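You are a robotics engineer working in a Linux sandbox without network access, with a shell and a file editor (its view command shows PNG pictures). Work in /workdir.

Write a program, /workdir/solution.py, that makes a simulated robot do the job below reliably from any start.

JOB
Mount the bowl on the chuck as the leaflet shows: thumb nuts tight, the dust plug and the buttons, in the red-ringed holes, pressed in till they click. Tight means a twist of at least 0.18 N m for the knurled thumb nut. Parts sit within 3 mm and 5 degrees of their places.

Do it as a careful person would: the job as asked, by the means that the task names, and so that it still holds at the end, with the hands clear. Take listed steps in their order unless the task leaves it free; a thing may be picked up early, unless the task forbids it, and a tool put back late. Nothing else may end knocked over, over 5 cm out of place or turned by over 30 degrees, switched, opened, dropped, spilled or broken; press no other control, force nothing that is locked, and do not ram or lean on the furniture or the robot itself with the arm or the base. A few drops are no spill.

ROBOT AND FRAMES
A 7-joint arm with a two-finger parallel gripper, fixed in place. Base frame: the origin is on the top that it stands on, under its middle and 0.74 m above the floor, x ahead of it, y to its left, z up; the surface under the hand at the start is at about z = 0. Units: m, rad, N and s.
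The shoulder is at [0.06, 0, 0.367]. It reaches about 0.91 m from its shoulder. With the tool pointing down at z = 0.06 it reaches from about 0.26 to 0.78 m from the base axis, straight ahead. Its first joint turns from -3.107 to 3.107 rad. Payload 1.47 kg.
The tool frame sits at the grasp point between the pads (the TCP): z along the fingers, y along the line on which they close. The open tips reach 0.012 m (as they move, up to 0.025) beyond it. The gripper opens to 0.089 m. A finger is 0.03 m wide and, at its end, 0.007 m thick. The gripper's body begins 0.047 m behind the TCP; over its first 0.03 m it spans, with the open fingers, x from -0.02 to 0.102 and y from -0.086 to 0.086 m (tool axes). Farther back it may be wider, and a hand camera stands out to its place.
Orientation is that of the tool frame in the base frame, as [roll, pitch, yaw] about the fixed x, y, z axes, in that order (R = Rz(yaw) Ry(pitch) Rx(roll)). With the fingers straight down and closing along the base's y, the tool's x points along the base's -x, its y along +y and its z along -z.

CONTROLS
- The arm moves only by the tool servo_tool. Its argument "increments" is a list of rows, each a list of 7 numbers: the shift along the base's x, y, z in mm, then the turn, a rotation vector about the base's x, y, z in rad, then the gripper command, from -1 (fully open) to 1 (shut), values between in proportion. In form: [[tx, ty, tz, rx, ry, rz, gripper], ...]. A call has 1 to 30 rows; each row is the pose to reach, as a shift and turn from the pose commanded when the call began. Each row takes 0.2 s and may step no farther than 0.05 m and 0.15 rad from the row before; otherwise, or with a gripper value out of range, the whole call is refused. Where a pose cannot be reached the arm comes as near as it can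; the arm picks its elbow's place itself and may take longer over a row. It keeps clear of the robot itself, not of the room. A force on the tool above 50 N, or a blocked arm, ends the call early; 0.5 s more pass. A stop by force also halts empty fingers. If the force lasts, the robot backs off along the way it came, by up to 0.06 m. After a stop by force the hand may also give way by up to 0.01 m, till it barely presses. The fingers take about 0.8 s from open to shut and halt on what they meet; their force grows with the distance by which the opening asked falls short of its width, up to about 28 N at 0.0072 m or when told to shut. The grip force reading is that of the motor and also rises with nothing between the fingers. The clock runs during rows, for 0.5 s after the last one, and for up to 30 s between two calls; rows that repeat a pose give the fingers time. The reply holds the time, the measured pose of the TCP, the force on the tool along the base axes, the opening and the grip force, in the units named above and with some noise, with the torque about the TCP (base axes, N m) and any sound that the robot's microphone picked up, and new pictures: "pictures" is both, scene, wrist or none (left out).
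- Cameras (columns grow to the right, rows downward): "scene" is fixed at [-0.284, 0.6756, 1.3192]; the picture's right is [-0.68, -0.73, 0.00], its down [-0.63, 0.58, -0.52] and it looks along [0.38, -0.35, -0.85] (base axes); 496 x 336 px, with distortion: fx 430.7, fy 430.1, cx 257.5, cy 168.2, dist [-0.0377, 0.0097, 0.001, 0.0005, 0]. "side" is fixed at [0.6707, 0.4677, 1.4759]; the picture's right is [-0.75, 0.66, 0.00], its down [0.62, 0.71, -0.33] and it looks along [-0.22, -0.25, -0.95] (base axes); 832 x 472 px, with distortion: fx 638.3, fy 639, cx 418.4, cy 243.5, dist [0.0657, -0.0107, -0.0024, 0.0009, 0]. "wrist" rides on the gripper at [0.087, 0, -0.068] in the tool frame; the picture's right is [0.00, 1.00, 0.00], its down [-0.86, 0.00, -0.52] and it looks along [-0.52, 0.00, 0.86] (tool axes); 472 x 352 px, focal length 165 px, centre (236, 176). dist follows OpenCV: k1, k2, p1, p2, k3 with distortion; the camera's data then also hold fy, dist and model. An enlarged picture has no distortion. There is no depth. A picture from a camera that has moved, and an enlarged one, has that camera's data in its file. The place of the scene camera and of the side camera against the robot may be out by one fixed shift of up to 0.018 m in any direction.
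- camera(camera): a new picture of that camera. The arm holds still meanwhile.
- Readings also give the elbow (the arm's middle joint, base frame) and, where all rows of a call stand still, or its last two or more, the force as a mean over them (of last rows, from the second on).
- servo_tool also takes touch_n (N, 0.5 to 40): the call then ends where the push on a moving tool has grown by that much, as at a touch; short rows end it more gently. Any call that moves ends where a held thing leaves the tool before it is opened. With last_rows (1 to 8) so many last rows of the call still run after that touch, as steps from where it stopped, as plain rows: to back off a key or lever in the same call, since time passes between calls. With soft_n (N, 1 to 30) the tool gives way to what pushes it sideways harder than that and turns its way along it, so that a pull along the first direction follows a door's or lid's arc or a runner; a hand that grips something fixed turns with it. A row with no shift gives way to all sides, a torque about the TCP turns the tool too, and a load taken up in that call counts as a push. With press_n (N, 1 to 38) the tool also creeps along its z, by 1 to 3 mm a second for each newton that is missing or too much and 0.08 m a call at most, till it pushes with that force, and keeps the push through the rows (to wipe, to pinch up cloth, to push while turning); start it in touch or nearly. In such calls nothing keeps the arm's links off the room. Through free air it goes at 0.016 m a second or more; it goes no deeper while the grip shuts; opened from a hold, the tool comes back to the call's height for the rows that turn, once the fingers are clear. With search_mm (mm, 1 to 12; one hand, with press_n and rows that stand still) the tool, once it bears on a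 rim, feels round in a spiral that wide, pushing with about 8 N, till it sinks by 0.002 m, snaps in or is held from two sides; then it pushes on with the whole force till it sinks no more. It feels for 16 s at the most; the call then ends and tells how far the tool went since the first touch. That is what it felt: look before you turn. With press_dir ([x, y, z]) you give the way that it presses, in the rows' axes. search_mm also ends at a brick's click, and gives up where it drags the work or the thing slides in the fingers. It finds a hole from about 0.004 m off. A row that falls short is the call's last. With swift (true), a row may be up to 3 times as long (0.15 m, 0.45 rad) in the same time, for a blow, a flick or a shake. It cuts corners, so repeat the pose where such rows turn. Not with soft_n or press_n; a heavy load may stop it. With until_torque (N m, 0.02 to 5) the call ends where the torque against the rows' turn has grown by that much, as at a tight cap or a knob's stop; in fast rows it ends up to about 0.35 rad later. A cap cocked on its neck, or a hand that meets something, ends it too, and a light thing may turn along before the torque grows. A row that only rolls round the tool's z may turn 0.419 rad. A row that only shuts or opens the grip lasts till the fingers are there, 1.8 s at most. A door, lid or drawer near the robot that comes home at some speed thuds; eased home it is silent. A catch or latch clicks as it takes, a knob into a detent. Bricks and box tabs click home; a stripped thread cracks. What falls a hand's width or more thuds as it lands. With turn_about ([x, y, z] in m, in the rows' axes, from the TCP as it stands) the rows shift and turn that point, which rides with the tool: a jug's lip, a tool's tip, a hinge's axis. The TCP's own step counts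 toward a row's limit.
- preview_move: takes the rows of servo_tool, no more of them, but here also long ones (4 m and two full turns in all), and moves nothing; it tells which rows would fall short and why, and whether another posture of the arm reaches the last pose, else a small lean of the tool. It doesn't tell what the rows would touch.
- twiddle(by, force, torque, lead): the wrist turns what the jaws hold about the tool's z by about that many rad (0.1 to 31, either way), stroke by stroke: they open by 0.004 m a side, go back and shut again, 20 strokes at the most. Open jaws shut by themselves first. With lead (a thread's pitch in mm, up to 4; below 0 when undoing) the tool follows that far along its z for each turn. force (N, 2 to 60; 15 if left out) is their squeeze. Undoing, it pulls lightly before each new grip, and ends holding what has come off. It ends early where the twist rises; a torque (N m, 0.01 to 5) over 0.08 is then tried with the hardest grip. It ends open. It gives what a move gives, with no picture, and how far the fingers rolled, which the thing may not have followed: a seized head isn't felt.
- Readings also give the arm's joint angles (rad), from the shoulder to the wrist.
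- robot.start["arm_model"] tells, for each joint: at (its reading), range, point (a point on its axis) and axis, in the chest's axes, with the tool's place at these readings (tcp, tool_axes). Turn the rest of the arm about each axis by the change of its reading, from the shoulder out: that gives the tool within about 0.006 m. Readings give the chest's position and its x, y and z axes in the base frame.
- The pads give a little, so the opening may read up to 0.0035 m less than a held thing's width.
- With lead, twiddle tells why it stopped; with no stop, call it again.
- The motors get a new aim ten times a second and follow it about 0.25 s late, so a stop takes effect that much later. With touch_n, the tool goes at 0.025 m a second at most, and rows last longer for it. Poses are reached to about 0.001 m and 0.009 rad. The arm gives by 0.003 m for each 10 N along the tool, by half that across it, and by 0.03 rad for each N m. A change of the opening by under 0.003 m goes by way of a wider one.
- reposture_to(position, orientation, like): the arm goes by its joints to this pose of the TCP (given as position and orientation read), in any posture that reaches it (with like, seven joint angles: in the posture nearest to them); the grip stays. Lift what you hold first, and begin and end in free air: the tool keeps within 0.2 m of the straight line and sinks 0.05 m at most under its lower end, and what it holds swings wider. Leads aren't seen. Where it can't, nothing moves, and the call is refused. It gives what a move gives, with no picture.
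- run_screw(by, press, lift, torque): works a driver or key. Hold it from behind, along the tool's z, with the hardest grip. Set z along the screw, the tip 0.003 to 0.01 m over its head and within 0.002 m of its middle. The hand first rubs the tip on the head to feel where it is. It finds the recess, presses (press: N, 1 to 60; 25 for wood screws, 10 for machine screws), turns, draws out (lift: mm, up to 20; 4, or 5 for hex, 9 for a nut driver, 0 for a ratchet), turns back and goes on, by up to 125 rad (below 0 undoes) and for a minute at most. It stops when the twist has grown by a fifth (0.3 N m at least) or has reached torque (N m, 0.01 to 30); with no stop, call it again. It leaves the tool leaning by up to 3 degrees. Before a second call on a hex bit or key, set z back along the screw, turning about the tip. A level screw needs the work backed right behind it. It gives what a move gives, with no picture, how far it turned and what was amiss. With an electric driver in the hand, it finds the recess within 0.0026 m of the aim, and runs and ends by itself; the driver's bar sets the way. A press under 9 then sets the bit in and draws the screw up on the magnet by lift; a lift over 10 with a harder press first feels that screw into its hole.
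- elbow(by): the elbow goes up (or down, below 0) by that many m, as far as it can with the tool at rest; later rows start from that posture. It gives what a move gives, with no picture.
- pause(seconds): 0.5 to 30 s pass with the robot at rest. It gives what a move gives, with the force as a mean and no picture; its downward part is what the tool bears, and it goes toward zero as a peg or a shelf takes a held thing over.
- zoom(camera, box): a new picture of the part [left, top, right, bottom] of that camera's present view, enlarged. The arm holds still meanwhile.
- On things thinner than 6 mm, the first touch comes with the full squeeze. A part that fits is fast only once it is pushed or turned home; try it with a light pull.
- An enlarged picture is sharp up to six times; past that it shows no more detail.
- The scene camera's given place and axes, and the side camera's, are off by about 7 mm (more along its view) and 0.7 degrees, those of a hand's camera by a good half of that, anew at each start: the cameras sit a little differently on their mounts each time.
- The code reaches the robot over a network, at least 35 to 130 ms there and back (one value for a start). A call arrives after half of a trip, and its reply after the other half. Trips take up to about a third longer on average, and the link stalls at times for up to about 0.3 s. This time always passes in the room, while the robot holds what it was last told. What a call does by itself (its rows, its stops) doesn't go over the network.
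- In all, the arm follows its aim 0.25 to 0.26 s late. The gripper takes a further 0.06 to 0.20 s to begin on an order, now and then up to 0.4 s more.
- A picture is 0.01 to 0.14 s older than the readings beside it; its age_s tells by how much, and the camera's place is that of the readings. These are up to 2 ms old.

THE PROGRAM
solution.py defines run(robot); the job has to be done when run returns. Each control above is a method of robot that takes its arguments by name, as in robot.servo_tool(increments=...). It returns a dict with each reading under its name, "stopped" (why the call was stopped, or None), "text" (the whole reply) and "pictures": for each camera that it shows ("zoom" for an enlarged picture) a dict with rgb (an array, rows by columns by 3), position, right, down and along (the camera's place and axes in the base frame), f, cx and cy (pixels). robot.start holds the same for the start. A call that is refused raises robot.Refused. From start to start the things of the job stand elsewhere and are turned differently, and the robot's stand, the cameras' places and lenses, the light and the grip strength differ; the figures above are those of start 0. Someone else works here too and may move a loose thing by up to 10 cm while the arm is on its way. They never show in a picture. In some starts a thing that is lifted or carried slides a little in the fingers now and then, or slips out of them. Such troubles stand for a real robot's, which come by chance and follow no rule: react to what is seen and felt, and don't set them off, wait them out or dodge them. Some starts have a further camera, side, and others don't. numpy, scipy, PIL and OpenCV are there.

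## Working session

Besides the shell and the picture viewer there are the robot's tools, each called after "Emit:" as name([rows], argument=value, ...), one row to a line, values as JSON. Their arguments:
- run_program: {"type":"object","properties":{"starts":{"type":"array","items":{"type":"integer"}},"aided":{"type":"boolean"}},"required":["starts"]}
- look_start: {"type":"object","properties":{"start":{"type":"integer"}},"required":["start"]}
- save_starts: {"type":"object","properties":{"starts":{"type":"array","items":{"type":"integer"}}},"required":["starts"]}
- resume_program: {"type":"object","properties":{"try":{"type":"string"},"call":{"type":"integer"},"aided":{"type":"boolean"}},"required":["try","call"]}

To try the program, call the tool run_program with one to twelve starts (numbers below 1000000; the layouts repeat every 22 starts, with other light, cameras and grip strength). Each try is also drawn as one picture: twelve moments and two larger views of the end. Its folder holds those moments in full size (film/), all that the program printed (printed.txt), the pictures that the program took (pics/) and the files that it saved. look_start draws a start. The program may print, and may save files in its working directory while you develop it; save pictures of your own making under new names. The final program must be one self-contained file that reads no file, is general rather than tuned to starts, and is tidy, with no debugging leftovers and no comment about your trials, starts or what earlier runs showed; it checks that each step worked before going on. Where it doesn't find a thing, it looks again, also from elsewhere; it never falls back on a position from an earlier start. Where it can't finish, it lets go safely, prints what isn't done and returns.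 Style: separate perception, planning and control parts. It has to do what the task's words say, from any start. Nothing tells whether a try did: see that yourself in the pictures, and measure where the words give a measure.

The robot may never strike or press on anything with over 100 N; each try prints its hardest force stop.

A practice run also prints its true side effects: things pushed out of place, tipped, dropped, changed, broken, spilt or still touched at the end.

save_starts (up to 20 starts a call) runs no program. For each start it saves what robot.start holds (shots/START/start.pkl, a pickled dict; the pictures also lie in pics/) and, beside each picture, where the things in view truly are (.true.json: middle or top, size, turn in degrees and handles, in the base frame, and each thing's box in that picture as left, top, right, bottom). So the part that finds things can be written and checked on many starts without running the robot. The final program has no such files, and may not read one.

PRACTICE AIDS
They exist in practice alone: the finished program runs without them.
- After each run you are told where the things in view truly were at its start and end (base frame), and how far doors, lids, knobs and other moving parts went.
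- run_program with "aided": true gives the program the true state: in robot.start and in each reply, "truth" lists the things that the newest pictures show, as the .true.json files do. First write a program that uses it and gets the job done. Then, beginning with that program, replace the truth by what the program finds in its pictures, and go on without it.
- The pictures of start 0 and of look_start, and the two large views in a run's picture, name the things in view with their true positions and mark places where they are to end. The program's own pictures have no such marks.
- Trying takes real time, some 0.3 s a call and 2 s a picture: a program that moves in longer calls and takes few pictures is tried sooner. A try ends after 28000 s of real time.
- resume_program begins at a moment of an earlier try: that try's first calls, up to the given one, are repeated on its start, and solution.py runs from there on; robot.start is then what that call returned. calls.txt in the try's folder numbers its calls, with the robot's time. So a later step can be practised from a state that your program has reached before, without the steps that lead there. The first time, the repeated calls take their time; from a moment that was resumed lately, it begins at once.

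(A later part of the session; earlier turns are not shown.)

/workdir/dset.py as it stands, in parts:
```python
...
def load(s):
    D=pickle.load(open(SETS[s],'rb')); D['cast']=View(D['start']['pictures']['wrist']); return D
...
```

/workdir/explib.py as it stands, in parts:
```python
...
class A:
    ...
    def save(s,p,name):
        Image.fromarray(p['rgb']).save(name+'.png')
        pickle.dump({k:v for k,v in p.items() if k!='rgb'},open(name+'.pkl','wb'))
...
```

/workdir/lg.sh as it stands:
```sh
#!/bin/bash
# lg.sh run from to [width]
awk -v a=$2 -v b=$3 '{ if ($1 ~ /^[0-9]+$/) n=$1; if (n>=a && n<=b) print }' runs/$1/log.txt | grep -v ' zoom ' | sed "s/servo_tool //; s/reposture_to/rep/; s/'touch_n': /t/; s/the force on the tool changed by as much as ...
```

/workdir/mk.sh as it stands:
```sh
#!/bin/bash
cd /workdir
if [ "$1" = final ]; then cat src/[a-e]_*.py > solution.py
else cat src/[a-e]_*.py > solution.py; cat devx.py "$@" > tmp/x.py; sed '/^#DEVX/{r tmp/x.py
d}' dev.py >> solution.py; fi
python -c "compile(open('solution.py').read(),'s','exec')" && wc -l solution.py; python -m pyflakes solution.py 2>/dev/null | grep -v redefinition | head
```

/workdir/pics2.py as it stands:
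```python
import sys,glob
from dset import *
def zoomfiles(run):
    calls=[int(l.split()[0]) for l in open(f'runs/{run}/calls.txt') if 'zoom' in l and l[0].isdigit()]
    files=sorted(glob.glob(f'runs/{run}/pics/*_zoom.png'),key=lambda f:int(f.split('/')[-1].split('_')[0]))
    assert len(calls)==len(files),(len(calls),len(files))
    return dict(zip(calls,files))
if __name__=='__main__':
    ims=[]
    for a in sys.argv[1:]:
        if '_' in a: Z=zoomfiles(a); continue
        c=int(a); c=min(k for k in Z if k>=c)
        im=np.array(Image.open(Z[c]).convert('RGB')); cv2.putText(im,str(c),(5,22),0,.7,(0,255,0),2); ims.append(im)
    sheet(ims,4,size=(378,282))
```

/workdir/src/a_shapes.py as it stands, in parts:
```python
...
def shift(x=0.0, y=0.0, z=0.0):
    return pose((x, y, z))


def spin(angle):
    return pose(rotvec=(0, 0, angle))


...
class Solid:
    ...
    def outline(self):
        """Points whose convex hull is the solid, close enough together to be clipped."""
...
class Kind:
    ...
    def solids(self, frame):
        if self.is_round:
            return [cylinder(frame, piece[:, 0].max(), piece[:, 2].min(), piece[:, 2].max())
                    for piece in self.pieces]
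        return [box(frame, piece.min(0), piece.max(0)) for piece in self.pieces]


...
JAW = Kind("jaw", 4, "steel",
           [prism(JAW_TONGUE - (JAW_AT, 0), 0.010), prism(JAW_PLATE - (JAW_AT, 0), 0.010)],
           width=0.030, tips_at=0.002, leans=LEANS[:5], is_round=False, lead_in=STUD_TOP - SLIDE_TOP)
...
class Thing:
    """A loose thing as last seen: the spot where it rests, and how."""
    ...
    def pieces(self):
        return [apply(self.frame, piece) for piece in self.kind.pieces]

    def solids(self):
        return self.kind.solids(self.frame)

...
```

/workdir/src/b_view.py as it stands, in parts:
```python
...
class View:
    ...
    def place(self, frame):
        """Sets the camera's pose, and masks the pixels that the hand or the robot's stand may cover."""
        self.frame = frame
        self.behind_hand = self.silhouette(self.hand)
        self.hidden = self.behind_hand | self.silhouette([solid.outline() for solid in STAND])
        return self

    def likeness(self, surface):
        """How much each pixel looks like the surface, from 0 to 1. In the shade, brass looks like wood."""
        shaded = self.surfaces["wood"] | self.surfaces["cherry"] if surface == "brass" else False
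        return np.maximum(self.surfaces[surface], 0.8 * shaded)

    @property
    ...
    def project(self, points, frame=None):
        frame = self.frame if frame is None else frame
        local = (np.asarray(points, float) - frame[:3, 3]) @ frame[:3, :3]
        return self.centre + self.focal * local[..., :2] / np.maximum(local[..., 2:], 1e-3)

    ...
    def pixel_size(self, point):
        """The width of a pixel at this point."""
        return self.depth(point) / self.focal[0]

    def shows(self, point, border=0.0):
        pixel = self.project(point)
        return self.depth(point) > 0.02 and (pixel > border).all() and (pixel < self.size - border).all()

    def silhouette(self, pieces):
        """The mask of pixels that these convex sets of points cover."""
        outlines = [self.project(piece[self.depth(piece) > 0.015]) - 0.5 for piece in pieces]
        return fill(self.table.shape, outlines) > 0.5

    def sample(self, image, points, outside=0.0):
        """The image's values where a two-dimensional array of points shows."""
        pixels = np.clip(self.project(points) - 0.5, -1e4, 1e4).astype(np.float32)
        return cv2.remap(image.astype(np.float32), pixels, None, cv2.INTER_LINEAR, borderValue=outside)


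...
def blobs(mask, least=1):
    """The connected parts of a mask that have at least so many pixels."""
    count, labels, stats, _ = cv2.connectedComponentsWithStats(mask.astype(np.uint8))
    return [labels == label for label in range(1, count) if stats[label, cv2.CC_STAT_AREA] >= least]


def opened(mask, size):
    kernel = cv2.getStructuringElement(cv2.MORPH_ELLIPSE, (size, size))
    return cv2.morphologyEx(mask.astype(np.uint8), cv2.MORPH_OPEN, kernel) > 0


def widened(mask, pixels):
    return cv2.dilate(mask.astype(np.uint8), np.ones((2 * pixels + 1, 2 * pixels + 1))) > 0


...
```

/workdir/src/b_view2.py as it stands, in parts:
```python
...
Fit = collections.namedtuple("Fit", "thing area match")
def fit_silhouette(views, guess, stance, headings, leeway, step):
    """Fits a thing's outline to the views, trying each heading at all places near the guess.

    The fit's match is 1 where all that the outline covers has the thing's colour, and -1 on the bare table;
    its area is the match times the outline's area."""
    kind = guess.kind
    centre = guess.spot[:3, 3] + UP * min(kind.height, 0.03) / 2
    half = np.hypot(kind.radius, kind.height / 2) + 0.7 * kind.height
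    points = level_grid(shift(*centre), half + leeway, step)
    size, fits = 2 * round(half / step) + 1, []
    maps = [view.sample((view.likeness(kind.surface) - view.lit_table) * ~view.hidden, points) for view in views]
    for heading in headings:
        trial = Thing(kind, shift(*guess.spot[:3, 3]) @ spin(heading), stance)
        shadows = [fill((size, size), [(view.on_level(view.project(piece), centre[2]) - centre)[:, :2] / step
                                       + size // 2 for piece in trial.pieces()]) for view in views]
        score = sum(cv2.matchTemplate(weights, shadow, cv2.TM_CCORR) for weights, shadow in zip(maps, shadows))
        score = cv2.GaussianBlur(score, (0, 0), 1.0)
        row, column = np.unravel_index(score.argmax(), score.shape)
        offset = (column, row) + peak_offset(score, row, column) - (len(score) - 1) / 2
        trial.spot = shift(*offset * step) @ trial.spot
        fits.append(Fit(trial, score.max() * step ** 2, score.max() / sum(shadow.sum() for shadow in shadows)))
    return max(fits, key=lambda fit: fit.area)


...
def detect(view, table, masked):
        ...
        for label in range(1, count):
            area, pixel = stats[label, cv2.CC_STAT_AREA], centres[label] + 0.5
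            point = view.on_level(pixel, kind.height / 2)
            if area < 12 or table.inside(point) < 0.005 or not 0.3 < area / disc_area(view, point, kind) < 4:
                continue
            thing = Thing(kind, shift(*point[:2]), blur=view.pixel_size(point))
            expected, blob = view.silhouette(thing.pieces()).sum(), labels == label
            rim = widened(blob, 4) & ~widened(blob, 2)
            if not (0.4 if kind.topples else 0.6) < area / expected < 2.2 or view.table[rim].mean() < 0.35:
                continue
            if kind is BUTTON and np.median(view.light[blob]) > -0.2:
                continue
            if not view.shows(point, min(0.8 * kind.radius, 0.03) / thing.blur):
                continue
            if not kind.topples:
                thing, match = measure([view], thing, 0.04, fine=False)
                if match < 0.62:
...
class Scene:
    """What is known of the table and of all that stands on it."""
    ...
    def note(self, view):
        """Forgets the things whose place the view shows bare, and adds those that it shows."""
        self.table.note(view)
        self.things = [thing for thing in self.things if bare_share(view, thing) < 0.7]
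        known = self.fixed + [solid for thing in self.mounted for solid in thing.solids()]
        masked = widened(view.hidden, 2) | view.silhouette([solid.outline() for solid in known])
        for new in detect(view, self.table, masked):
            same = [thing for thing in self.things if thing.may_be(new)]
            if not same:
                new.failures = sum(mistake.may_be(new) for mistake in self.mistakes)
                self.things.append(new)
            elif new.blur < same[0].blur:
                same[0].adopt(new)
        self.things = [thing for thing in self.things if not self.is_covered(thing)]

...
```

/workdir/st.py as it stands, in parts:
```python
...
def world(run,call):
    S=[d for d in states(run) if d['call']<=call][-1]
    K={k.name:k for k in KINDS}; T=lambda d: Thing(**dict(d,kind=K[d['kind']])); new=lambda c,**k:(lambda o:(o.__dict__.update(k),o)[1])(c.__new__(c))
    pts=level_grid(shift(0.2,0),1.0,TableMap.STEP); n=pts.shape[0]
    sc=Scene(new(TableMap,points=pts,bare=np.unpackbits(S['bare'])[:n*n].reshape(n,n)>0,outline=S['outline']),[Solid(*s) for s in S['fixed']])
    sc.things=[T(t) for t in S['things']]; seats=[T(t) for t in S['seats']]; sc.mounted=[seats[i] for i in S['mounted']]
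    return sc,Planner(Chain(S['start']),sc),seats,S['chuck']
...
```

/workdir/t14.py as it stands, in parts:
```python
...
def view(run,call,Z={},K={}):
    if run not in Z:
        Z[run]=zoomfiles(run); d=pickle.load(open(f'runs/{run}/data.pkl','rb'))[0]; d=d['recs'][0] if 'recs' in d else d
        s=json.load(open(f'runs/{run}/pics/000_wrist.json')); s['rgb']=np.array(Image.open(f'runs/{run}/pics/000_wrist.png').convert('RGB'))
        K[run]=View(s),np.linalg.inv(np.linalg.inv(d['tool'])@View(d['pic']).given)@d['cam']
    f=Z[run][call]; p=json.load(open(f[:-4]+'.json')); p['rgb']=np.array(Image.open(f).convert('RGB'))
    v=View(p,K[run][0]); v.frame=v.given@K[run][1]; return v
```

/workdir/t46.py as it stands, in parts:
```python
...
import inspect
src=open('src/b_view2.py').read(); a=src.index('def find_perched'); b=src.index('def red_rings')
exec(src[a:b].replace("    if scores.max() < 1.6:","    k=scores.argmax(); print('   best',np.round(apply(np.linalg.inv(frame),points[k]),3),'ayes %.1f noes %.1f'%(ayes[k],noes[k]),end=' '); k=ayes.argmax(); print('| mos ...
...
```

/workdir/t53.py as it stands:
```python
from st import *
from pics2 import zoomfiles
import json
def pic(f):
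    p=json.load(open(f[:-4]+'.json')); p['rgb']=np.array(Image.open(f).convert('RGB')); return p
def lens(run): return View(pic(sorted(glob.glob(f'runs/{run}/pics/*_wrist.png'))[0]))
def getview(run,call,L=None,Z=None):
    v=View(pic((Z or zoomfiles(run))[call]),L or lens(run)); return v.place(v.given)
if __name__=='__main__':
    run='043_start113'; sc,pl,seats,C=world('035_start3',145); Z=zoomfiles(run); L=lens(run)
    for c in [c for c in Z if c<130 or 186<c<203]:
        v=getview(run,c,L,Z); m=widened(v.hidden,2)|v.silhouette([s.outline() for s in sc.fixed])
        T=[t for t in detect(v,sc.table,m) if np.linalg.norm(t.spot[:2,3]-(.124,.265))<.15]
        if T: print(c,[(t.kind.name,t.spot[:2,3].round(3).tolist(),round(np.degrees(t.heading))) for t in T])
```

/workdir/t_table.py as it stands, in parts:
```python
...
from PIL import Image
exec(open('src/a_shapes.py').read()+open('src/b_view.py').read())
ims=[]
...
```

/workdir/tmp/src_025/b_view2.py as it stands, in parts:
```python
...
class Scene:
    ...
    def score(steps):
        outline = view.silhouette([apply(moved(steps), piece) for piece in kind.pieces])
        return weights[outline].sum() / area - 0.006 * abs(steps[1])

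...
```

```bash
cd /workdir && cat src/d_arm.py; cat dev.py devx.py devdrop3.py; cat st.py
```

```text
# =============================================================================
# Control: the arm's motions, the hand camera, and the steps of the job
# =============================================================================

class Setback(Exception):
    """A step went wrong in a way that calls for a new look and another try."""


class NoHold(Setback):
    """A part cannot be grasped the way it lies."""


class Stuck(Exception):
    """The job cannot go on."""


class Arm:
    """The robot's controls in terms of tool poses and gripper openings.

    `tool` is the measured pose, and `aim` the commanded one, from which the rows of a call count."""

    def __init__(self, robot):
        self.robot = robot
        self.chain = Chain(robot.start)
        self.asked_opening = FULL_OPENING
        self.clicks = 0
        self.note(robot.start)
        self.aim = self.tool

    def note(self, reply):
        self.tool = pose(reply["position"], Rotation.from_euler("xyz", reply["orientation"]).as_rotvec())
        self.posture = np.array(reply["joint angles"])
        self.opening, self.force = reply["grip_width"], np.linalg.norm(reply["force"])
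        self.clicks += any(sound in str(reply.get("heard")) for sound in ("snap", "click"))
        return reply

    def _arrived(self, reply, goal):
        """Notes the reply to a move, and tells whether the tool got to its goal."""
        self.note(reply)
        miss = np.linalg.norm(pose_gap(self.tool, goal)[0])
        fell_short = "out of reach" in reply["text"] and miss > 0.002
        self.aim = self.tool if reply["stopped"] or fell_short else goal
        return not reply["stopped"] and miss < 0.006

    def _rows(self, tools):
        command = float(np.clip(1 - 2 * self.asked_opening / FULL_OPENING, -1, 1))
        gaps = [pose_gap(self.aim, tool) for tool in tools]
        return [[*map(float, 1000 * move), *map(float, turn), command] for move, turn in gaps]

    def _servo(self, tools, **options):
        return self.robot.servo_tool(increments=self._rows(tools), **options)

    def can_pass(self, tools):
        """Asks the robot whether it can pass these poses, which differ by shifts alone."""
        legs = [np.linspace(first, second, 6)[1:] for first, second in zip([self.aim, *tools], tools)]
        return "would fall short" not in self.robot.preview_move(increments=self._rows(np.concatenate(legs)))["text"]

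    def move(self, goal, step=0.03, **options):
        """Moves the tool in a straight line; tells whether it got there without being stopped."""
        start, (move, turn) = self.aim, pose_gap(self.aim, goal)
        count = int(max(np.linalg.norm(move) / step, np.linalg.norm(turn) / 0.12)) + 1
        tools = [pose(start[:3, 3] + share * move, share * turn) @ shift(*-start[:3, 3]) @ start
                 for share in np.arange(1, count + 1) / count]
        calls = [tools[first:first + 30] for first in range(0, count, 30)]
        return all(self._arrived(self._servo(rows, **options), rows[-1]) for rows in calls)

    def rise_to(self, height, step=0.01):
        return self.tool[2, 3] > height or self.move(shift(z=height - self.tool[2, 3]) @ self.aim, step)

    def swing(self, posture, halvings=3):
        """Goes to a posture by the joints, in shorter legs if need be; tells whether it got there."""
        tool = self.chain.tool_poses(posture)[0]
        angles = Rotation.from_matrix(tool[:3, :3]).as_euler("xyz")
        try:
            reply = self.robot.reposture_to(position=tool[:3, 3].tolist(), orientation=angles.tolist(),
                                            like=posture.tolist())
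        except self.robot.Refused:
            if not halvings:
                return self.move(tool)
            return all(self.swing(stop, halvings - 1) for stop in ((self.posture + posture) / 2, posture))
        return self._arrived(reply, tool)

    def open_to(self, opening):
        if opening != self.asked_opening:
            self.asked_opening = opening
            self.note(self._servo([self.aim] * (1 if opening else 2)))

    def shut(self):
        self.open_to(0.0)

    def holds(self, width):
        return width - 0.0045 < self.opening < width + 0.002

    def feel_for_hole(self, force, search_mm):
        """Feels round in a spiral till what the tool holds sinks, and presses that down."""
        self.note(self._servo([self.aim] * 5, press_n=force, press_dir=[0, 0, -1], search_mm=search_mm))
        self.aim = self.tool

    def twiddle(self, lead, torque):
        """Turns what is between the fingers clockwise for a while.

        Gives the number of turns, and the twist at which it would turn no farther:
        0 if it still turns, None if the arm gave up."""
        reply = self.note(self.robot.twiddle(by=31, lead=1000 * lead, torque=torque))
        self.aim, self.asked_opening = self.tool, self.opening
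        turns, stopped = reply.get("fingers rolled", 0) / (2 * np.pi), reply["stopped"]
        if not stopped:
            return turns, 0.0
        slipped_at = re.search(r"at about ([\d.]+) N m", stopped)
        return turns, float(slipped_at[1]) if slipped_at else torque if "torque" in stopped else None


class Eye:
    """The hand camera. Its pose is reckoned from the tool's, and corrected by its seat on the hand."""

    def __init__(self, robot, arm):
        self.robot, self.arm = robot, arm
        self.lens = View(robot.start["pictures"]["wrist"])
        self.mount = np.linalg.inv(arm.tool) @ self.lens.given
        self.seat = np.eye(4)

    def _take(self, centre, zoom):
        half = self.lens.size / 2 / zoom
        centre = np.clip(centre, half, self.lens.size - half)
        reply = self.robot.zoom(camera="wrist", box=np.r_[centre - half, centre + half].tolist())
        view = View(reply["pictures"]["zoom"], self.lens)
        view.given = self.arm.tool @ self.mount
        view.hand = [apply(self.arm.tool, piece) for piece in hand_pieces(self.arm.opening)]
        return self.corrected(view)

    def corrected(self, view):
        return view.place(view.given @ self.seat)

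    def halves(self):
        """The two halves of the view ahead of the fingers."""
        return [self._take((x, 0), 1.68) for x in (0, self.lens.size[0])]

    def close_up(self, point, radius):
        """A picture that just shows this much round a point."""
        frame = self.arm.tool @ self.mount @ self.seat
        distance = np.linalg.norm(point - frame[:3, 3])
        zoom = self.lens.size[1] / 2 / self.lens.focal[0] * distance / radius
        return self._take(self.lens.project(point, frame), np.clip(zoom, 1, 6))


# ---- development wrapper (not part of the final program) ----
import pickle, time, traceback, os
np.set_printoptions(precision=4, suppress=True, linewidth=200)
LOG = []; DATA = []; N = [0]; CUR = {}
def log(*a):
    LOG.append(' '.join(map(str, a)))
def say(*a):
    log('!!', *a); CUR['said'] = CUR.get('said', 0) + 1
    if CUR['said'] < 9 or a[0] != 'setback:': print('[%d]' % N[0], *a)
SKIP = {"joints allow a turn about the tool's z of",'text','pictures','truth','elbow','chest position','chest axes','joint angles','clock','position','orientation','force','moment','grip_width','grip_force','stopped','mean force','stops so far'}
class Spy:
    def __init__(s, robot): s.r = robot; s.start = robot.start; s.Refused = robot.Refused
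    def __getattr__(s, name):
        def call(**k):
            N[0] += 1
            try: r = getattr(s.r, name)(**k)
            except s.r.Refused as e:
                log('REFUSED', name, str(e)[:150]); N[0] -= 1; raise
            if 'truth' in r: CUR['truth'] = r['truth']
            if name == 'zoom': CUR['pic'] = r['pictures']['zoom']; log(N[0], 'zoom', np.round(k['box']), r.get('position')); return r
            if 'position' not in r:
                if 'short' in r['text']: log(N[0], name, r['text'][:200])
                return r
            opts = {a: b for a, b in k.items() if a not in ('increments', 'position', 'orientation', 'like')}
            if name == 'servo_tool': opts = (len(k['increments']), np.round(k['increments'][-1][:3], 1).tolist(), round(k['increments'][-1][6], 2), opts)
            if name == 'reposture_to':
                opts = np.round(k['like'], 2)
                if np.abs(np.array(r['joint angles']) - k['like']).max() > .15: log('   posture differs', np.round(r['joint angles'], 2))
            if name == 'twiddle' or 'out of reach' in r['text']: log('   joints', np.round(r['joint angles'], 2), r.get("joints allow a turn about the tool's z of"))
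            log(N[0], '%.0fs' % r['clock'], name, opts, '->', r['position'], 'F', r.get('mean force', r['force']), 'M', r['moment'], 'w %.1f g%.0f' % (r['grip_width'] * 1e3, r['grip_force']), (r['stopped'] or '')[:75], {a: b for a, b in r.items() if a not in SKIP and not a.startswith('stopped')} or '')
            return r
        return call
def traced(cls, name, show=lambda *a: ''):
    f = getattr(cls, name)
    def g(self, *a, **k):
        log('==', name, show(self, *a)); return f(self, *a, **k)
    setattr(cls, name, g)
D_ = lambda t: '%s %s %s' % (t.kind.name, t.stance, t.spot[:2, 3])
traced(Handler, 'inspect', lambda s, t: D_(t)); traced(Handler, 'take', lambda s, t, seat: D_(t)); traced(Handler, 'put_down', lambda s: s.hold.ends); traced(Handler, 'make_room')
traced(Handler, 'search', lambda s, k, *a: k.name); traced(Job, 'fit', lambda s, t: D_(t)); traced(Job, 'mount', lambda s, t: t.kind.name)
_rec = Handler.recover
def recover(self, thing, setback):
    say('setback:', setback, D_(thing) if thing else ''); return _rec(self, thing, setback)
Handler.recover = recover
_trav = Handler.travel
def travel(self, ways):
    w = _trav(self, ways)
    if w is None: log('   no way')
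    elif len(w.poses) == 6: log('   shove', w.poses[2][:3, 3], w.poses[3][:3, 3], 'cost %.1f' % w.cost)
    elif w.hold is not None:
        g = w.poses[2]; log('   way: ends', w.hold.ends, 'cost %.1f tilt %.2f open %.0f' % (w.cost, np.arccos(min(1, -g[2, 2])) * np.sign(g[2, 0]), 1e3 * (w.opening - w.hold.width)), 'goal', g[:3, 3])
    return w
Handler.travel = travel
def dump(job):
    T = lambda t: dict(vars(t), kind=t.kind.name); sc = job.scene; lens = job.eye.lens
    return dict(tag='state', call=N[0], start={k: v for k, v in job.arm.robot.start.items() if k in ('arm_model', 'chest position')},
                chuck=job.chuck, seat=job.eye.seat, mount=job.eye.mount, lens={k: getattr(lens, k) for k in ('size', 'focal', 'centre', 'cast', 'level', 'frame', 'given')},
                bare=np.packbits(sc.table.bare), outline=sc.table.outline, fixed=[(s.frame, tuple(s.half)) for s in sc.fixed], things=[T(t) for t in sc.things],
                seats=[T(t) for t in job.seats], mounted=[job.seats.index(t) for t in sc.mounted], opening=job.arm.asked_opening)
def restore(spy, S):
    K = {k.name: k for k in KINDS}; T = lambda d: Thing(**dict(d, kind=K[d['kind']])); new = lambda c, **k: (lambda o: (o.__dict__.update(k), o)[1])(c.__new__(c))
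    spy.start = dict(spy.pause(seconds=0.5), **S['start']); arm = Arm(spy); arm.asked_opening = S['opening']
    pts = level_grid(shift(0.2, 0), 1.0, TableMap.STEP); n = pts.shape[0]
    sc = Scene(new(TableMap, points=pts, bare=np.unpackbits(S['bare'])[:n * n].reshape(n, n) > 0, outline=S['outline']), [Solid(*s) for s in S['fixed']])
    job = new(Job, arm=arm, eye=new(Eye, robot=spy, arm=arm, lens=new(View, **S['lens']), mount=S['mount'], seat=S['seat']), scene=sc, planner=Planner(arm.chain, sc),
              hold=None, taken=None, chuck=S['chuck'], seats=[T(t) for t in S['seats']])
    sc.things = [T(t) for t in S['things']]; sc.mounted = [job.seats[i] for i in S['mounted']]
    return job
_mount = Job.mount
def mount(self, seat):
    DATA.append(dump(self)); return _mount(self, seat)
Job.mount = mount
STATE = None
#DEVX
def run(robot):
    t0 = time.time(); spy = Spy(robot)
    try:
        job = restore(spy, STATE) if STATE else Job(spy); CUR['job'] = job; main(job); say('done')
    except Stuck as e: say('STUCK', e, job.left_to_do())
    except Exception: say(traceback.format_exc()[-900:])
    finally:
        try: job.stand_clear()
        except Exception: say(traceback.format_exc()[-400:])
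        print('calls', N[0], 'real %.0fs' % (time.time() - t0), 'cpu %.0fs' % time.process_time())
        open('log.txt', 'w').write('\n'.join(LOG)); pickle.dump(DATA, open('data.pkl', 'wb'))
def main(job): job.run()
def keep(tag, job, *more):
    DATA.append(dict(tag=tag, pic=CUR['pic'], tool=job.arm.tool.copy(), opening=job.arm.opening, cam=job.eye.mount @ job.eye.seat,
                     cast=job.eye.lens.cast, level=job.eye.lens.level, truth=CUR.get('truth'), call=N[0], more=more))
_slid = Handler.jaw_has_slid
def has_slid(self):
    k, before = self.hold.kind, self.hold.tool.copy(); r = _slid(self)
    keep('hand', self, k.name, before)
    if r:
        m, t = pose_gap(np.linalg.inv(before), np.linalg.inv(self.hold.tool)); log('   slid', k.name, np.round(m * 1e3, 1), 'pitch %.1f' % np.degrees(t[1]))
    return r
Handler.jaw_has_slid = has_slid
_sm = shows_mounted
def shows_mounted(view, seat):
    c = _sm(view, seat); keep('seat', CUR['job'], seat.kind.name, seat.frame)
    if not c: say('not seen', seat.kind.name)
    return c
_rr = red_rings
def red_rings(view, jaw, leeway):
    r = _rr(view, jaw, leeway)
    if leeway < .005: log('   rings', [None if x is None else np.round(1e3 * (apply(np.linalg.inv(jaw), x) - h)[:2], 1) for x, h in zip(r, RED_HOLES)]); keep('rings', CUR['job'], jaw)
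    return r
_pt = Job.press_top
def press_top(self, seat, force):
    e = _pt(self, seat, force); log('   top excess %.1f' % (e * 1e3), seat.kind.name, force); return e
Job.press_top = press_top
_ins = Job.insert
def insert(self, kind, goal):
    n = N[0]; ok = _ins(self, kind, goal); log('   insert', kind.name, ok, 'calls', N[0] - n, 'off', np.round(1e3 * (self.arm.tool - goal)[:3, 3], 1))
    if not ok: say('insert failed', kind.name)
    return ok
Job.insert = insert
_cu = Eye.close_up
def close_up(self, point, radius):
    v = _cu(self, point, radius); v.call = N[0]; v.rec = dict(pic=CUR['pic'], tool=self.arm.tool.copy(), opening=self.arm.opening, cam=self.mount @ self.seat, cast=self.lens.cast, level=self.lens.level, truth=CUR.get('truth'), call=N[0]); return v
Eye.close_up = close_up
_me = measure
def measure(views, guess, leeway, fine=True):
    t, m = _me(views, guess, leeway, fine)
    if fine:
        tr = [x for v in views for x in v.rec['truth'] or [] if np.linalg.norm(np.array(x['centre']) - t.middle) < .012]
        log('   measured', t.stance, '%.2f' % m, 'head %.0f' % np.degrees(t.heading), 'true tilt %s err %s' % (tr[0]['tilt'], np.round(1e3 * (t.middle - tr[0]['centre']), 1)) if tr else '')
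        if guess.kind.topples: DATA.append(dict(tag='measure', kind=guess.kind.name, guess=guess.spot, recs=[v.rec for v in views], true=tr[0] if tr else None, found=(t.stance, t.spot)))
    return t, m

DROPS = [[0.5019, 0.0157, 0.3492], [0.4127, -0.2095, 0.378], [0.4573, -0.0729, 0.3736], [0.4483, 0.1145, 0.2938], [0.455, 0.0847, 0.2988]]
def plant(job, kind, rng):
    arm = job.arm
    for _ in range(8):
        thing = min(job.scene.loose(kind), key=lambda t: (t.failures, t.stance != 'upright', job.from_chuck(t)))
        try:
            job.inspect(thing); job.take(thing, job.seats_of(kind)[0])
            if job.hold.ends != 'seated': job.put_down(); continue
            for _ in range(6):
                spot = job.chuck @ shift(*polar(rng.uniform(.08, .105), rng.integers(4) * np.pi / 2 + rng.uniform(.45, 1.12)), 0.016 + rng.choice([.003, .03]))
                way = job.travel(job.planner.seat(Thing(kind, spot), [job.hold], arm.posture))
                if way is not None: break
            else: job.put_down(); continue
            arm.move(way.goal, .01, touch_n=4); job.let_go(way.opening); job.withdraw(way); job.taken = None
            say('planted', kind.name, apply(np.linalg.inv(job.chuck), spot[:3, 3])); return
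        except Setback as e: job.recover(thing, e)
_fp = find_perched
def find_perched(views, kind, scene, frame, reach):
    f = _fp(views, kind, scene, frame, reach); job = CUR['job']
    DATA.append(dict(dump(job), tag='ring', recs=[v.rec for v in views]))
    say('perched', kind.name, len(views), f and apply(np.linalg.inv(frame), f.spot[:3, 3] + kind.waist * UP)); return f
def main(job):
    d = [np.abs(job.arm.tool[:3, 3] - p).max() for p in DROPS]
    if min(d) > .002: return job.run()
    job.chuck = job.learn_scene(); job.seats = seats_on(job.chuck); job.clear_round_chuck(); rng = np.random.default_rng(int(1e4 * abs(job.chuck[1, 3])))
    plant(job, BUTTON if np.argmin(d) % 2 else NUT, rng)
    for seat in job.seats:
        if seat is job.seats_of(BUTTON)[0]: job.find_red_holes()
        job.mount(seat)
from dset import *
def states(run): return [d for d in pickle.load(open(f'runs/{run}/data.pkl','rb')) if d['tag']=='state']
def world(run,call):
    S=[d for d in states(run) if d['call']<=call][-1]
    K={k.name:k for k in KINDS}; T=lambda d: Thing(**dict(d,kind=K[d['kind']])); new=lambda c,**k:(lambda o:(o.__dict__.update(k),o)[1])(c.__new__(c))
    pts=level_grid(shift(0.2,0),1.0,TableMap.STEP); n=pts.shape[0]
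    sc=Scene(new(TableMap,points=pts,bare=np.unpackbits(S['bare'])[:n*n].reshape(n,n)>0,outline=S['outline']),[Solid(*s) for s in S['fixed']])
    sc.things=[T(t) for t in S['things']]; seats=[T(t) for t in S['seats']]; sc.mounted=[seats[i] for i in S['mounted']]
    return sc,Planner(Chain(S['start']),sc),seats,S['chuck']
def desc(w):
    g=w.goal; return 'ends %s cost %.1f tilt %.2f head %.0f open %.0f at %s q %s'%(w.hold.ends,w.cost,np.arccos(min(1,-g[2,2]))*np.sign(g[2,0]),np.degrees(bearing(g[:,0])),(w.opening-w.hold.width)*1e3,g[:3,3],np.round(w.posture,1))
Q=np.array([0,0,0,2,0,1.1,0])
```

```bash
cd /workdir && cat > t57.py <<'EOF'
from t53 import *
run='043_start113'; sc,pl,seats,C=world('035_start3',145); Z=zoomfiles(run); L=lens(run); sc.mounted=seats[:4]
known=sc.fixed+[s for t in sc.mounted for s in t.solids()]
true=Thing(JAW,shift(.142,.175)@spin(np.radians(75)))
ims=[]
for c in [300,303,305,309,318,321,324,327,330,339,342,347,349,353,359,386]:
    v=getview(run,c,L,Z)
    m=widened(v.hidden,2)|v.silhouette([s.outline() for s in known]); o=v.silhouette(true.pieces())
    mask=opened(v.surfaces['steel']&~m,3)
    best=max(blobs(mask),key=lambda b:(b&o).sum())
    rim=widened(best,4)&~widened(best,2)
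    print(c,'blob/expected %.2f'%(best.sum()/o.sum()),'in %.2f'%((best&o).sum()/o.sum()),'rim %.2f'%v.table[rim].mean(),'rim unmasked %.2f'%v.table[rim&~m].mean(), 'shows',v.shows(true.middle,.03/v.pixel_size(true.middle)))
    im=v.rgb.copy(); 
    for k,col in((m,(0,0,255)),(o,(0,255,0)),(best,(255,0,0))):
        e=k&~cv2.erode(k.astype(np.uint8),np.ones((3,3))).astype(bool); im[e]=col
    p=v.project(true.middle).astype(int); r=int(.12/v.pixel_size(true.middle)); im=np.pad(im,((r,r),(r,r),(0,0)))[p[1]:p[1]+2*r,p[0]:p[0]+2*r]
    ims.append(cv2.resize(im,(300,300)))
Image.fromarray(np.vstack([np.hstack(ims[i:i+4]) for i in range(0,16,4)])).save('tmp/m.png')
EOF
python t57.py
```

```text
300 blob/expected 0.73 in 0.72 rim 0.54 rim unmasked 0.54 shows True
303 blob/expected 0.45 in 0.44 rim 0.70 rim unmasked 0.82 shows True
305 blob/expected 0.59 in 0.54 rim 0.69 rim unmasked 0.78 shows True
309 blob/expected 0.53 in 0.52 rim 0.67 rim unmasked 0.76 shows True
318 blob/expected 0.44 in 0.44 rim 0.55 rim unmasked 0.90 shows True
321 blob/expected 0.54 in 0.47 rim 0.50 rim unmasked 0.89 shows True
324 blob/expected 0.80 in 0.71 rim 0.67 rim unmasked 0.80 shows True
327 blob/expected 0.65 in 0.56 rim 0.69 rim unmasked 0.75 shows True
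330 blob/expected 0.62 in 0.59 rim 0.75 rim unmasked 0.81 shows True
339 blob/expected 0.78 in 0.76 rim 0.71 rim unmasked 0.73 shows True
342 blob/expected 0.54 in 0.53 rim 0.65 rim unmasked 0.78 shows True
347 blob/expected 0.69 in 0.68 rim 0.71 rim unmasked 0.74 shows True
349 blob/expected 0.65 in 0.65 rim 0.35 rim unmasked 0.37 shows False
353 blob/expected 0.53 in 0.52 rim 0.69 rim unmasked 0.78 shows True
359 blob/expected 0.48 in 0.48 rim 0.54 rim unmasked 0.80 shows False
386 blob/expected 0.68 in 0.68 rim 0.57 rim unmasked 0.57 shows True
```

View /workdir/tmp/m.png

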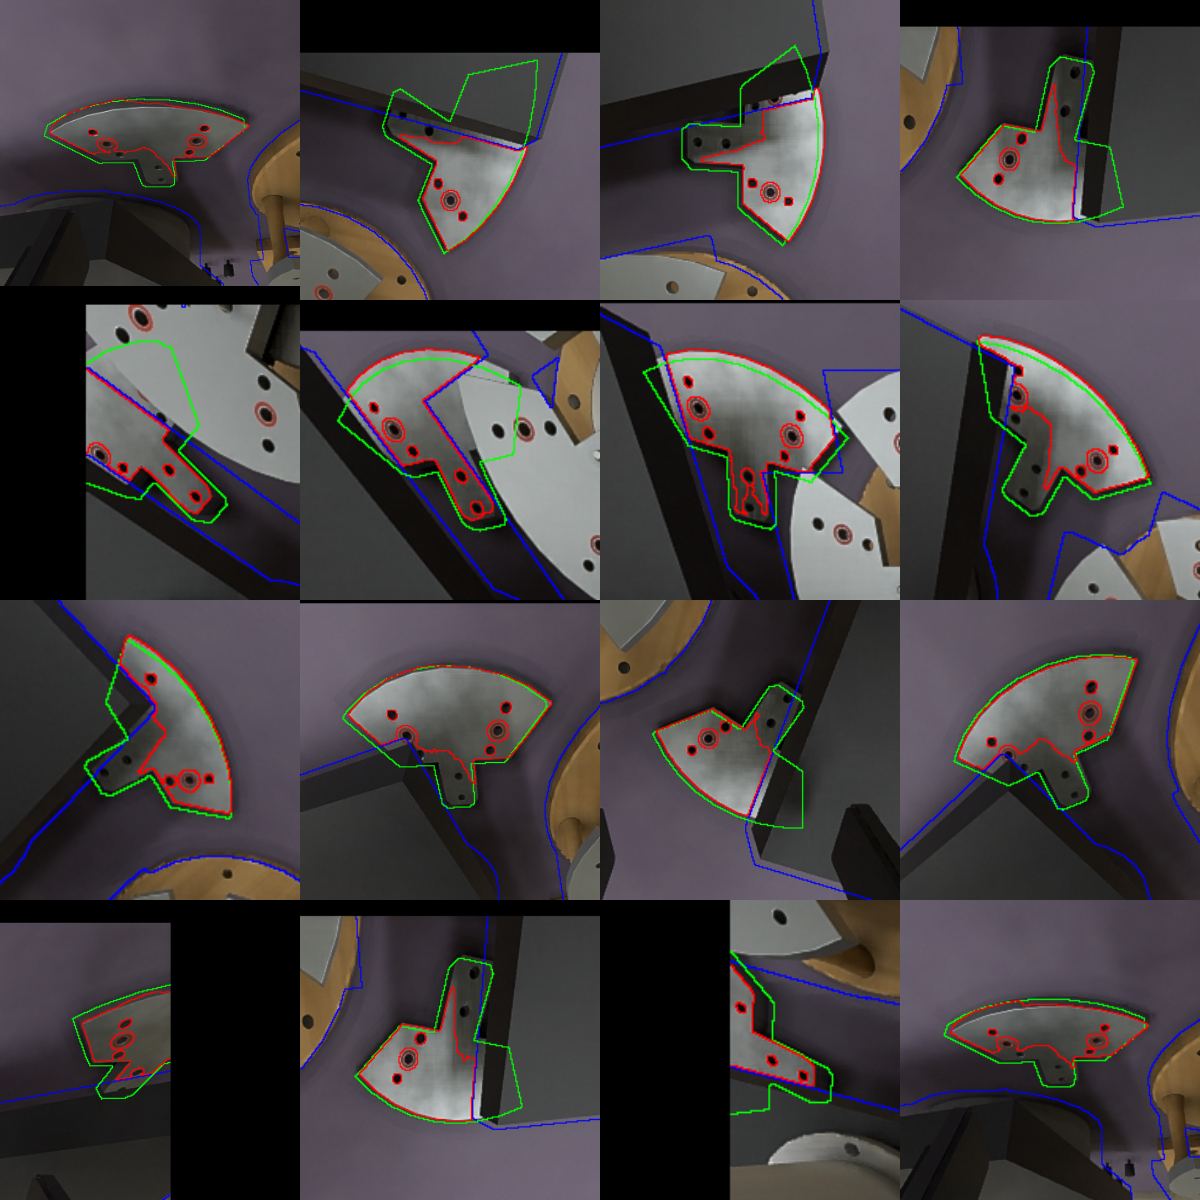

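```bash
cd /workdir && cp -r src src_bak5 && python - <<'EOF'
import re
p='src/b_view.py'; s=open(p).read()
s=s.replace('''        """How much each pixel looks like the surface, from 0 to 1. In the shade, brass looks like wood."""
        shaded = self.surfaces["wood"] | self.surfaces["cherry"] if surface == "brass" else False
        return np.maximum(self.surfaces[surface], 0.8 * shaded)
''','''        """How much each pixel looks like the surface, from 0 to 1, be it as that looks in the shade."""
        shaded = {"brass": self.surfaces["wood"] | self.surfaces["cherry"],
                  "steel": self.surfaces["black"] & (self.light > -1.0)}
        return np.maximum(self.surfaces[surface], 0.8 * shaded.get(surface, False))
''')
open(p,'w').write(s)
p='src/b_view2.py'; s=open(p).read()
s=s.replace('''    The fit's match is 1 where all that the outline covers has the thing's colour, and -1 on the bare table;
    its area is the match times the outline's area."""''','''    The fit's area is what the outline covers of the thing's colour, less what it covers of the bare table;
    its match is that as a share of what the views show of the outline, 1 at best."""''')
s=s.replace('''    for heading in headings:
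        trial = Thing(kind, shift(*guess.spot[:3, 3]) @ spin(heading), stance)
''','''    shown = [view.sample(~view.hidden, points) for view in views]
    for heading in headings:
        trial = Thing(kind, shift(*guess.spot[:3, 3]) @ spin(heading), stance)
''')
s=s.replace('''        fits.append(Fit(trial, score.max() * step ** 2, score.max() / sum(shadow.sum() for shadow in shadows)))
''','''        seen = sum((shadow * np.maximum(mask[row:row + size, column:column + size], 0.4)).sum()
                   for mask, shadow in zip(shown, shadows))
        fits.append(Fit(trial, score.max() * step ** 2, score.max() / seen))
''')
s=s.replace('''if not (0.4 if kind.topples else 0.6) < area / expected < 2.2 or''','''if not (0.4 if kind.topples or kind is JAW else 0.6) < area / expected < 2.2 or''')
open(p,'w').write(s)
EOF
head -30 dset.py; python t56.py | head -24
```

```text
import pickle,time,glob,sys
from PIL import Image
exec(''.join(open(f).read() for f in sorted(glob.glob('src/[abc]_*.py'))))
np.set_printoptions(precision=4,suppress=True,linewidth=170)
SETS={int(f.split('start')[1].split('/')[0]):f for f in glob.glob('runs/01[678]_start*/data.pkl')}
def load(s):
    D=pickle.load(open(SETS[s],'rb')); D['cast']=View(D['start']['pictures']['wrist']); return D
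def sheet(ims,cols,name='tmp/m.png',size=None):
    if size: ims=[cv2.resize(i,size,interpolation=cv2.INTER_AREA) for i in ims]
    ims=list(ims)+[ims[0]*0]*(-len(ims)%cols)
    Image.fromarray(np.vstack([np.hstack(ims[i:i+cols]) for i in range(0,len(ims),cols)])).save(name)
def full(s):
    D=load(s); S=[View(p,D['cast']) for tag,p,*_ in D['shots'] if tag=='survey']; D['fixed']=[View(p) for k,p in D['start']['pictures'].items() if k!='wrist']
    tm=TableMap(S+D['fixed']); V=[View(p,D['cast']) for tag,p,*_ in D['shots'] if tag=='chuck']
    mount=np.linalg.inv(pose(D['start']['position'],Rotation.from_euler('xyz',D['start']['orientation']).as_rotvec()))@D['cast'].given
    for v,x in zip(S+V,D['shots']): v.frame=v.given=x[2]@mount
    f=f'tmp/calb{s}.pkl'
    try: C,seat=pickle.load(open(f,'rb'))
    except: C,seat=calibrate(V+S,find_chuck(S,tm)); pickle.dump((C,seat),open(f,'wb'))
    P=[(tag[1],View(p,D['cast']),T,w) for tag,p,T,w,q in D['shots'] if tag[0]=='part']
    for p in P: p[1].given=p[2]@mount
    for v in S+V+[p[1] for p in P]: v.frame=v.given@seat
    for v,(tag,p,T,w,q) in zip(S+V+[p[1] for p in P],D['shots']): v.hand=[apply(T,x) for x in hand_pieces(w)]; v.place(v.frame)
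    D.update(S=S,V=V,P=P,C=C,seat=seat,tm=TableMap(S+D['fixed'])); return D
249 visible 0.82 steel 0.56 [([0.139, 0.177], 78)] measure [0.141 0.179] 75 0.81
251 visible 0.82 steel 0.54 [([0.139, 0.179], 75)] measure [0.141 0.179] 75 0.81
252 visible 0.83 steel 0.54 [([0.139, 0.179], 75)] measure [0.141 0.179] 75 0.81
255 visible 1.00 steel 0.60 [] measure [0.145 0.174] 75 0.73
256 visible 1.00 steel 0.64 [] measure [0.146 0.174] 76 0.74
259 visible 0.82 steel 0.55 [([0.138, 0.178], 78)] measure [0.141 0.179] 74 0.81
272 visible 0.76 steel 0.51 [] measure [0.141 0.175] 82 0.47
275 visible 0.94 steel 0.80 [([0.185, 0.168], 105)] measure [0.161 0.171] 49 0.86
278 visible 0.95 steel 0.82 [([0.183, 0.151], -162)] measure [0.162 0.168] 52 0.89
281 visible 0.95 steel 0.74 [([0.141, 0.179], 77)] measure [0.143 0.18 ] 77 0.86
284 visible 0.92 steel 0.58 [([0.14, 0.178], 77)] measure [0.142 0.179] 74 0.82
287 visible 0.87 steel 0.60 [([0.14, 0.177], 77)] measure [0.141 0.178] 75 0.83
290 visible 0.66 steel 0.51 [([0.139, 0.176], 75)] measure [0.14  0.177] 75 0.74
293 visible 0.45 steel 0.39 [] measure [0.14  0.176] 76 0.63
296 visible 0.66 steel 0.46 [([0.138, 0.176], 75)] measure [0.14  0.177] 74 0.75
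297 visible 0.66 steel 0.50 [([0.137, 0.177], 75)] measure [0.139 0.177] 75 0.76
299 visible 1.00 steel 0.70 [([0.146, 0.176], 75)] measure [0.146 0.176] 75 0.76
300 visible 1.00 steel 0.73 [([0.146, 0.176], 75)] measure [0.146 0.176] 75 0.77
303 visible 0.60 steel 0.45 [([0.139, 0.178], 75)] measure [0.141 0.178] 75 0.74
305 visible 0.81 steel 0.55 [([0.139, 0.178], 78)] measure [0.141 0.18 ] 74 0.81
309 visible 0.80 steel 0.54 [([0.139, 0.172], 75)] measure [0.14  0.174] 74 0.78
318 visible 0.94 steel 0.79 [([0.178, 0.169], 10)] measure [0.161 0.172] 49 0.85
321 visible 0.95 steel 0.83 [([0.173, 0.172], -162)] measure [0.149 0.177] 70 0.90
324 visible 0.95 steel 0.75 [([0.141, 0.179], 78)] measure [0.142 0.18 ] 77 0.86
```

```bash
cd /workdir && python - <<'EOF'
p='src/b_view2.py'; s=open(p).read()
s=s.replace('''        known = self.fixed + [solid for thing in self.mounted for solid in thing.solids()]
        masked = widened(view.hidden, 2) | view.silhouette([solid.outline() for solid in known])
''','''        view.hidden = view.hidden | view.silhouette([piece for thing in self.mounted for piece in thing.pieces()])
        masked = widened(view.hidden, 2) | view.silhouette([solid.outline() for solid in self.fixed])
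''')
open(p,'w').write(s)
EOF
cat > t58.py <<'EOF'
import sys,glob,pickle,json,numpy as np
from PIL import Image
from pics2 import zoomfiles
def mod(d):
    g={}; exec(''.join(open(f).read() for f in sorted(glob.glob(d+'/[abc]_*.py'))),g); return g
A,B=mod('src_bak4'),mod('src')
def views(g,recs):
    out=[]
    for r in recs:
        like=type('L',(),dict(cast=r['cast'],level=r['level']))
        v=g['View'](r['pic'],like); v.hand=[g['apply'](r['tool'],p) for p in g['hand_pieces'](r['opening'])]; out.append(v.place(r['tool']@r['cam']))
    return out
for run in sorted(glob.glob('runs/042_*'))[:int(sys.argv[1])]:
    D=pickle.load(open(run+'/data.pkl','rb')); res=[]
    for d in D:
        if d['tag']!='measure': continue
        o=[]
        for g in (A,B):
            k={k.name:k for k in g['KINDS']}[d['kind']]
            t,m=g['measure'](views(g,d['recs']),g['Thing'](k,d['guess']),.015); o.append((t,m))
        res.append((np.linalg.norm(o[0][0].middle-o[1][0].middle)*1e3,o[0][0].stance!=o[1][0].stance,o[1][1]-o[0][1]))
    r=np.array(res); print(run,len(r),'max move %.2f'%r[:,0].max(),'stance changes',r[:,1].sum(),'match change %.2f..%.2f'%(r[:,2].min(),r[:,2].max()))
EOF
python t58.py 3; cat > t59.py <<'EOF'
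# replay of Scene.note over a run's pictures, old against new
import sys,glob,pickle,json,numpy as np
from PIL import Image
from pics2 import zoomfiles
def mod(d):
    g={}; exec(''.join(open(f).read() for f in sorted(glob.glob(d+'/[abc]_*.py'))),g); return g
A,B=mod('src_bak4'),mod('src')
def pic(f):
    p=json.load(open(f[:-4]+'.json')); p['rgb']=np.array(Image.open(f).convert('RGB')); return p
def world(g,S):
    K={k.name:k for k in g['KINDS']}; T=lambda d: g['Thing'](**dict(d,kind=K[d['kind']])); new=lambda c,**k:(lambda o:(o.__dict__.update(k),o)[1])(c.__new__(c))
    pts=g['level_grid'](g['shift'](0.2,0),1.0,.005); n=pts.shape[0]
    sc=g['Scene'](new(g['TableMap'],points=pts,bare=np.unpackbits(S['bare'])[:n*n].reshape(n,n)>0,outline=S['outline']),[g['Solid'](*s) for s in S['fixed']])
    seats=[T(t) for t in S['seats']]; sc.mounted=[seats[i] for i in S['mounted']]; return sc,[T(t) for t in S['things']]
for run in sys.argv[1:]:
    ST=[d for d in pickle.load(open(f'runs/{run}/data.pkl','rb')) if d['tag']=='state']; Z=zoomfiles(run); out={}
    for name,g in (('old',A),('new',B)):
        L=g['View'](pic(sorted(glob.glob(f'runs/{run}/pics/*_wrist.png'))[0])); hits=0; odd=[]; errs=[]
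        for c in Z:
            if c>ST[4]['call']+15: break
            S=([s for s in ST if s['call']<=c] or ST[:1])[-1]; sc,known=world(g,S)
            v=g['View'](pic(Z[c]),L); v.place(v.given@S['seat']); sc.note(v)
            for t in sc.things:
                if t.kind.name!='jaw': continue
                near=[k for k in known if k.kind is t.kind and np.linalg.norm(k.middle-t.middle)<.02]
                if near: hits+=1; errs.append((np.linalg.norm(near[0].middle-t.middle)*1e3,abs(np.degrees(g['wrap'](near[0].heading-t.heading)))))
                else: odd.append((c,t.spot[:2,3].round(2).tolist()))
        print(run,name,'hits',hits,'err median',np.median(errs,0).round(1),'max',np.max(errs,0).round(0),'odd',odd[:8],len(odd))
EOF
ls runs | grep 042; time python t59.py $(ls runs | grep 042 | head -3)
```

```text
runs/042_start45 21 max move 0.00 stance changes 0.0 match change 0.00..0.00
runs/042_start46 28 max move 0.00 stance changes 0.0 match change 0.00..0.00
runs/042_start48 25 max move 0.00 stance changes 0.0 match change 0.00..0.01
042_start45
042_start46
042_start48
042_start49
042_start50
042_start51
042_start52
042_start54
042_start60
042_start61
042_start62
042_start63
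042_start45 old hits 42 err median [3.3 0. ] max [8. 3.] odd [(272, [0.32, -0.21])] 1
042_start45 new hits 44 err median [3.2 0. ] max [8. 2.] odd [(215, [0.35, 0.03]), (215, [0.35, -0.19]), (218, [0.39, 0.0]), (218, [0.35, -0.19]), (245, [0.2, -0.07]), (272, [0.32, -0.2])] 6
042_start46 old hits 41 err median [2.  1.7] max [5. 3.] odd [(134, [0.27, -0.05]), (189, [0.26, -0.3])] 2
042_start46 new hits 48 err median [2.  1.7] max [6. 3.] odd [(134, [0.27, -0.05]), (161, [0.2, -0.14]), (189, [0.26, -0.3])] 3
042_start48 old hits 65 err median [3.  1.7] max [11.  5.] odd [(69, [0.06, 0.45]), (188, [0.38, 0.15]), (188, [0.38, -0.01]), (213, [0.22, 0.14]), (228, [0.22, 0.58]), (229, [0.22, 0.58]), (231, [0.22, 0.58]), (232, [0.22, 0.58])] 11
042_start48 new hits 72 err median [2.9 1.7] max [10. 10.] odd [(69, [0.06, 0.45]), (185, [0.38, 0.4]), (188, [0.38, 0.15]), (188, [0.38, -0.01]), (213, [0.21, 0.14]), (228, [0.22, 0.58]), (229, [0.22, 0.58]), (231, [0.22, 0.58])] 14
real	0m46.331s
user	0m46.413s
sys	0m1.850s
```

```bash
cd /workdir && ./lg.sh 042_start45 212 219 | cut -c1-130; ./lg.sh 042_start45 243 246 | cut -c1-130;  ./lg.sh 042_start46 159 162 | cut -c1-130; ./lg.sh 042_start48 183 186 | cut -c1-130; awk 'length>120' src/*.py; ls shots | head -30
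```

```text
213 311s rep [-0.25 -0.2   0.    2.76 -0.01  0.58 -0.25] -> [0.3702,-0.0813,0.1717] F [1.5,-0.1,-2.4] w 30.1 g28  
   way: ends seated cost 0.4 tilt -0.00 open 16 goal [ 0.3709 -0.0808  0.1148]
   slid jaw [-0.7 -0.   1.4] pitch -2.4
216 312s rep [-0.25 -0.22 -0.    2.8   0.01  0.52 -0.27] -> [0.3707,-0.0809,0.1727] F [-1.1,-0.9,-2.1] w 30.1 g28  
   way: ends seated cost 0.2 tilt 0.04 open 16 goal [ 0.3704 -0.0808  0.115 ]
219 314s (6,[0.0,-0.0,-27.5],1.0,{t4}) -> [0.3703,-0.0809,0.1448] F [-0.3,0.3,-2.3] w 30.1 g28  
243 359s rep [-0.15 -0.38 -0.    2.92  0.    0.6  -1.72] -> [0.3301,-0.0396,0.1722] F [-0.1,1.0,-1.6] w 29.9 g28  
   way: ends seated cost 0.9 tilt 0.00 open 16 goal [ 0.33   -0.0396  0.1152]
246 361s (6,[0.0,-0.0,-27.5],1.0,{t4}) -> [0.3299,-0.0399,0.1451] F [0.2,0.5,-3.3] w 29.9 g28  
159 219s rep [-0.55 -0.45  0.01  2.98 -0.02  0.61 -2.1 ] -> [0.2797,-0.1362,0.1734] F [0.0,0.5,-2.4] w 29.8 g28  
   way: ends seated cost 0.9 tilt -0.02 open 16 goal [ 0.2798 -0.1366  0.1158]
162 221s (6,[0.0,-0.0,-27.5],1.0,{t4}) -> [0.2799,-0.1362,0.1456] F [0.1,0.0,-1.4] w 29.8 g28  
183 247s (9,[0.0,0.0,40.0],1.0) -> [0.3869,0.2786,0.067] F [-0.2,-0.7,-1.7] w 30.1 g27  
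184 249s (6,[0.0,0.0,60.5],1.0) -> [0.3868,0.2793,0.1268] F [0.2,-0.6,-3.5] w 30.1 g28  
== fit jaw upright [0.3989 0.0698]
186 251s rep [ 0.22 -0.2  -0.    2.77 -0.    0.58  0.22] -> [0.3717,0.07,0.1726] F [0.7,-0.5,-2.4] w 30.1 g28  
   way: ends seated cost 0.4 tilt -0.00 open 16 goal [0.3715 0.0703 0.1149]
            if not (0.4 if kind.topples or kind is JAW else 0.6) < area / expected < 2.2 or view.table[rim].mean() < 0.35:
0
1
10
11
12
13
14
15
16
17
18
19
2
3
4
5
6
7
8
9
```

```bash
cd /workdir && python - <<'EOF'
p='src/b_view2.py'; s=open(p).read()
s=s.replace('''            if not (0.4 if kind.topples or kind is JAW else 0.6) < area / expected < 2.2 or view.table[rim].mean() < 0.35:
''','''            least = 0.4 if kind.topples or kind is JAW else 0.6
            if not least < area / expected < 2.2 or view.table[rim].mean() < 0.35:
''')
open(p,'w').write(s)
EOF
awk 'length>120' src/*.py; python t56.py | head -5; ./mk.sh
```

```text
249 visible 0.82 steel 0.56 [([0.139, 0.177], 78)] measure [0.141 0.179] 75 0.81
251 visible 0.82 steel 0.54 [([0.139, 0.179], 75)] measure [0.141 0.179] 75 0.81
252 visible 0.83 steel 0.54 [([0.139, 0.179], 75)] measure [0.141 0.179] 75 0.81
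255 visible 1.00 steel 0.60 [] measure [0.145 0.174] 75 0.73
256 visible 1.00 steel 0.64 [] measure [0.146 0.174] 76 0.74
2288 solution.py
```

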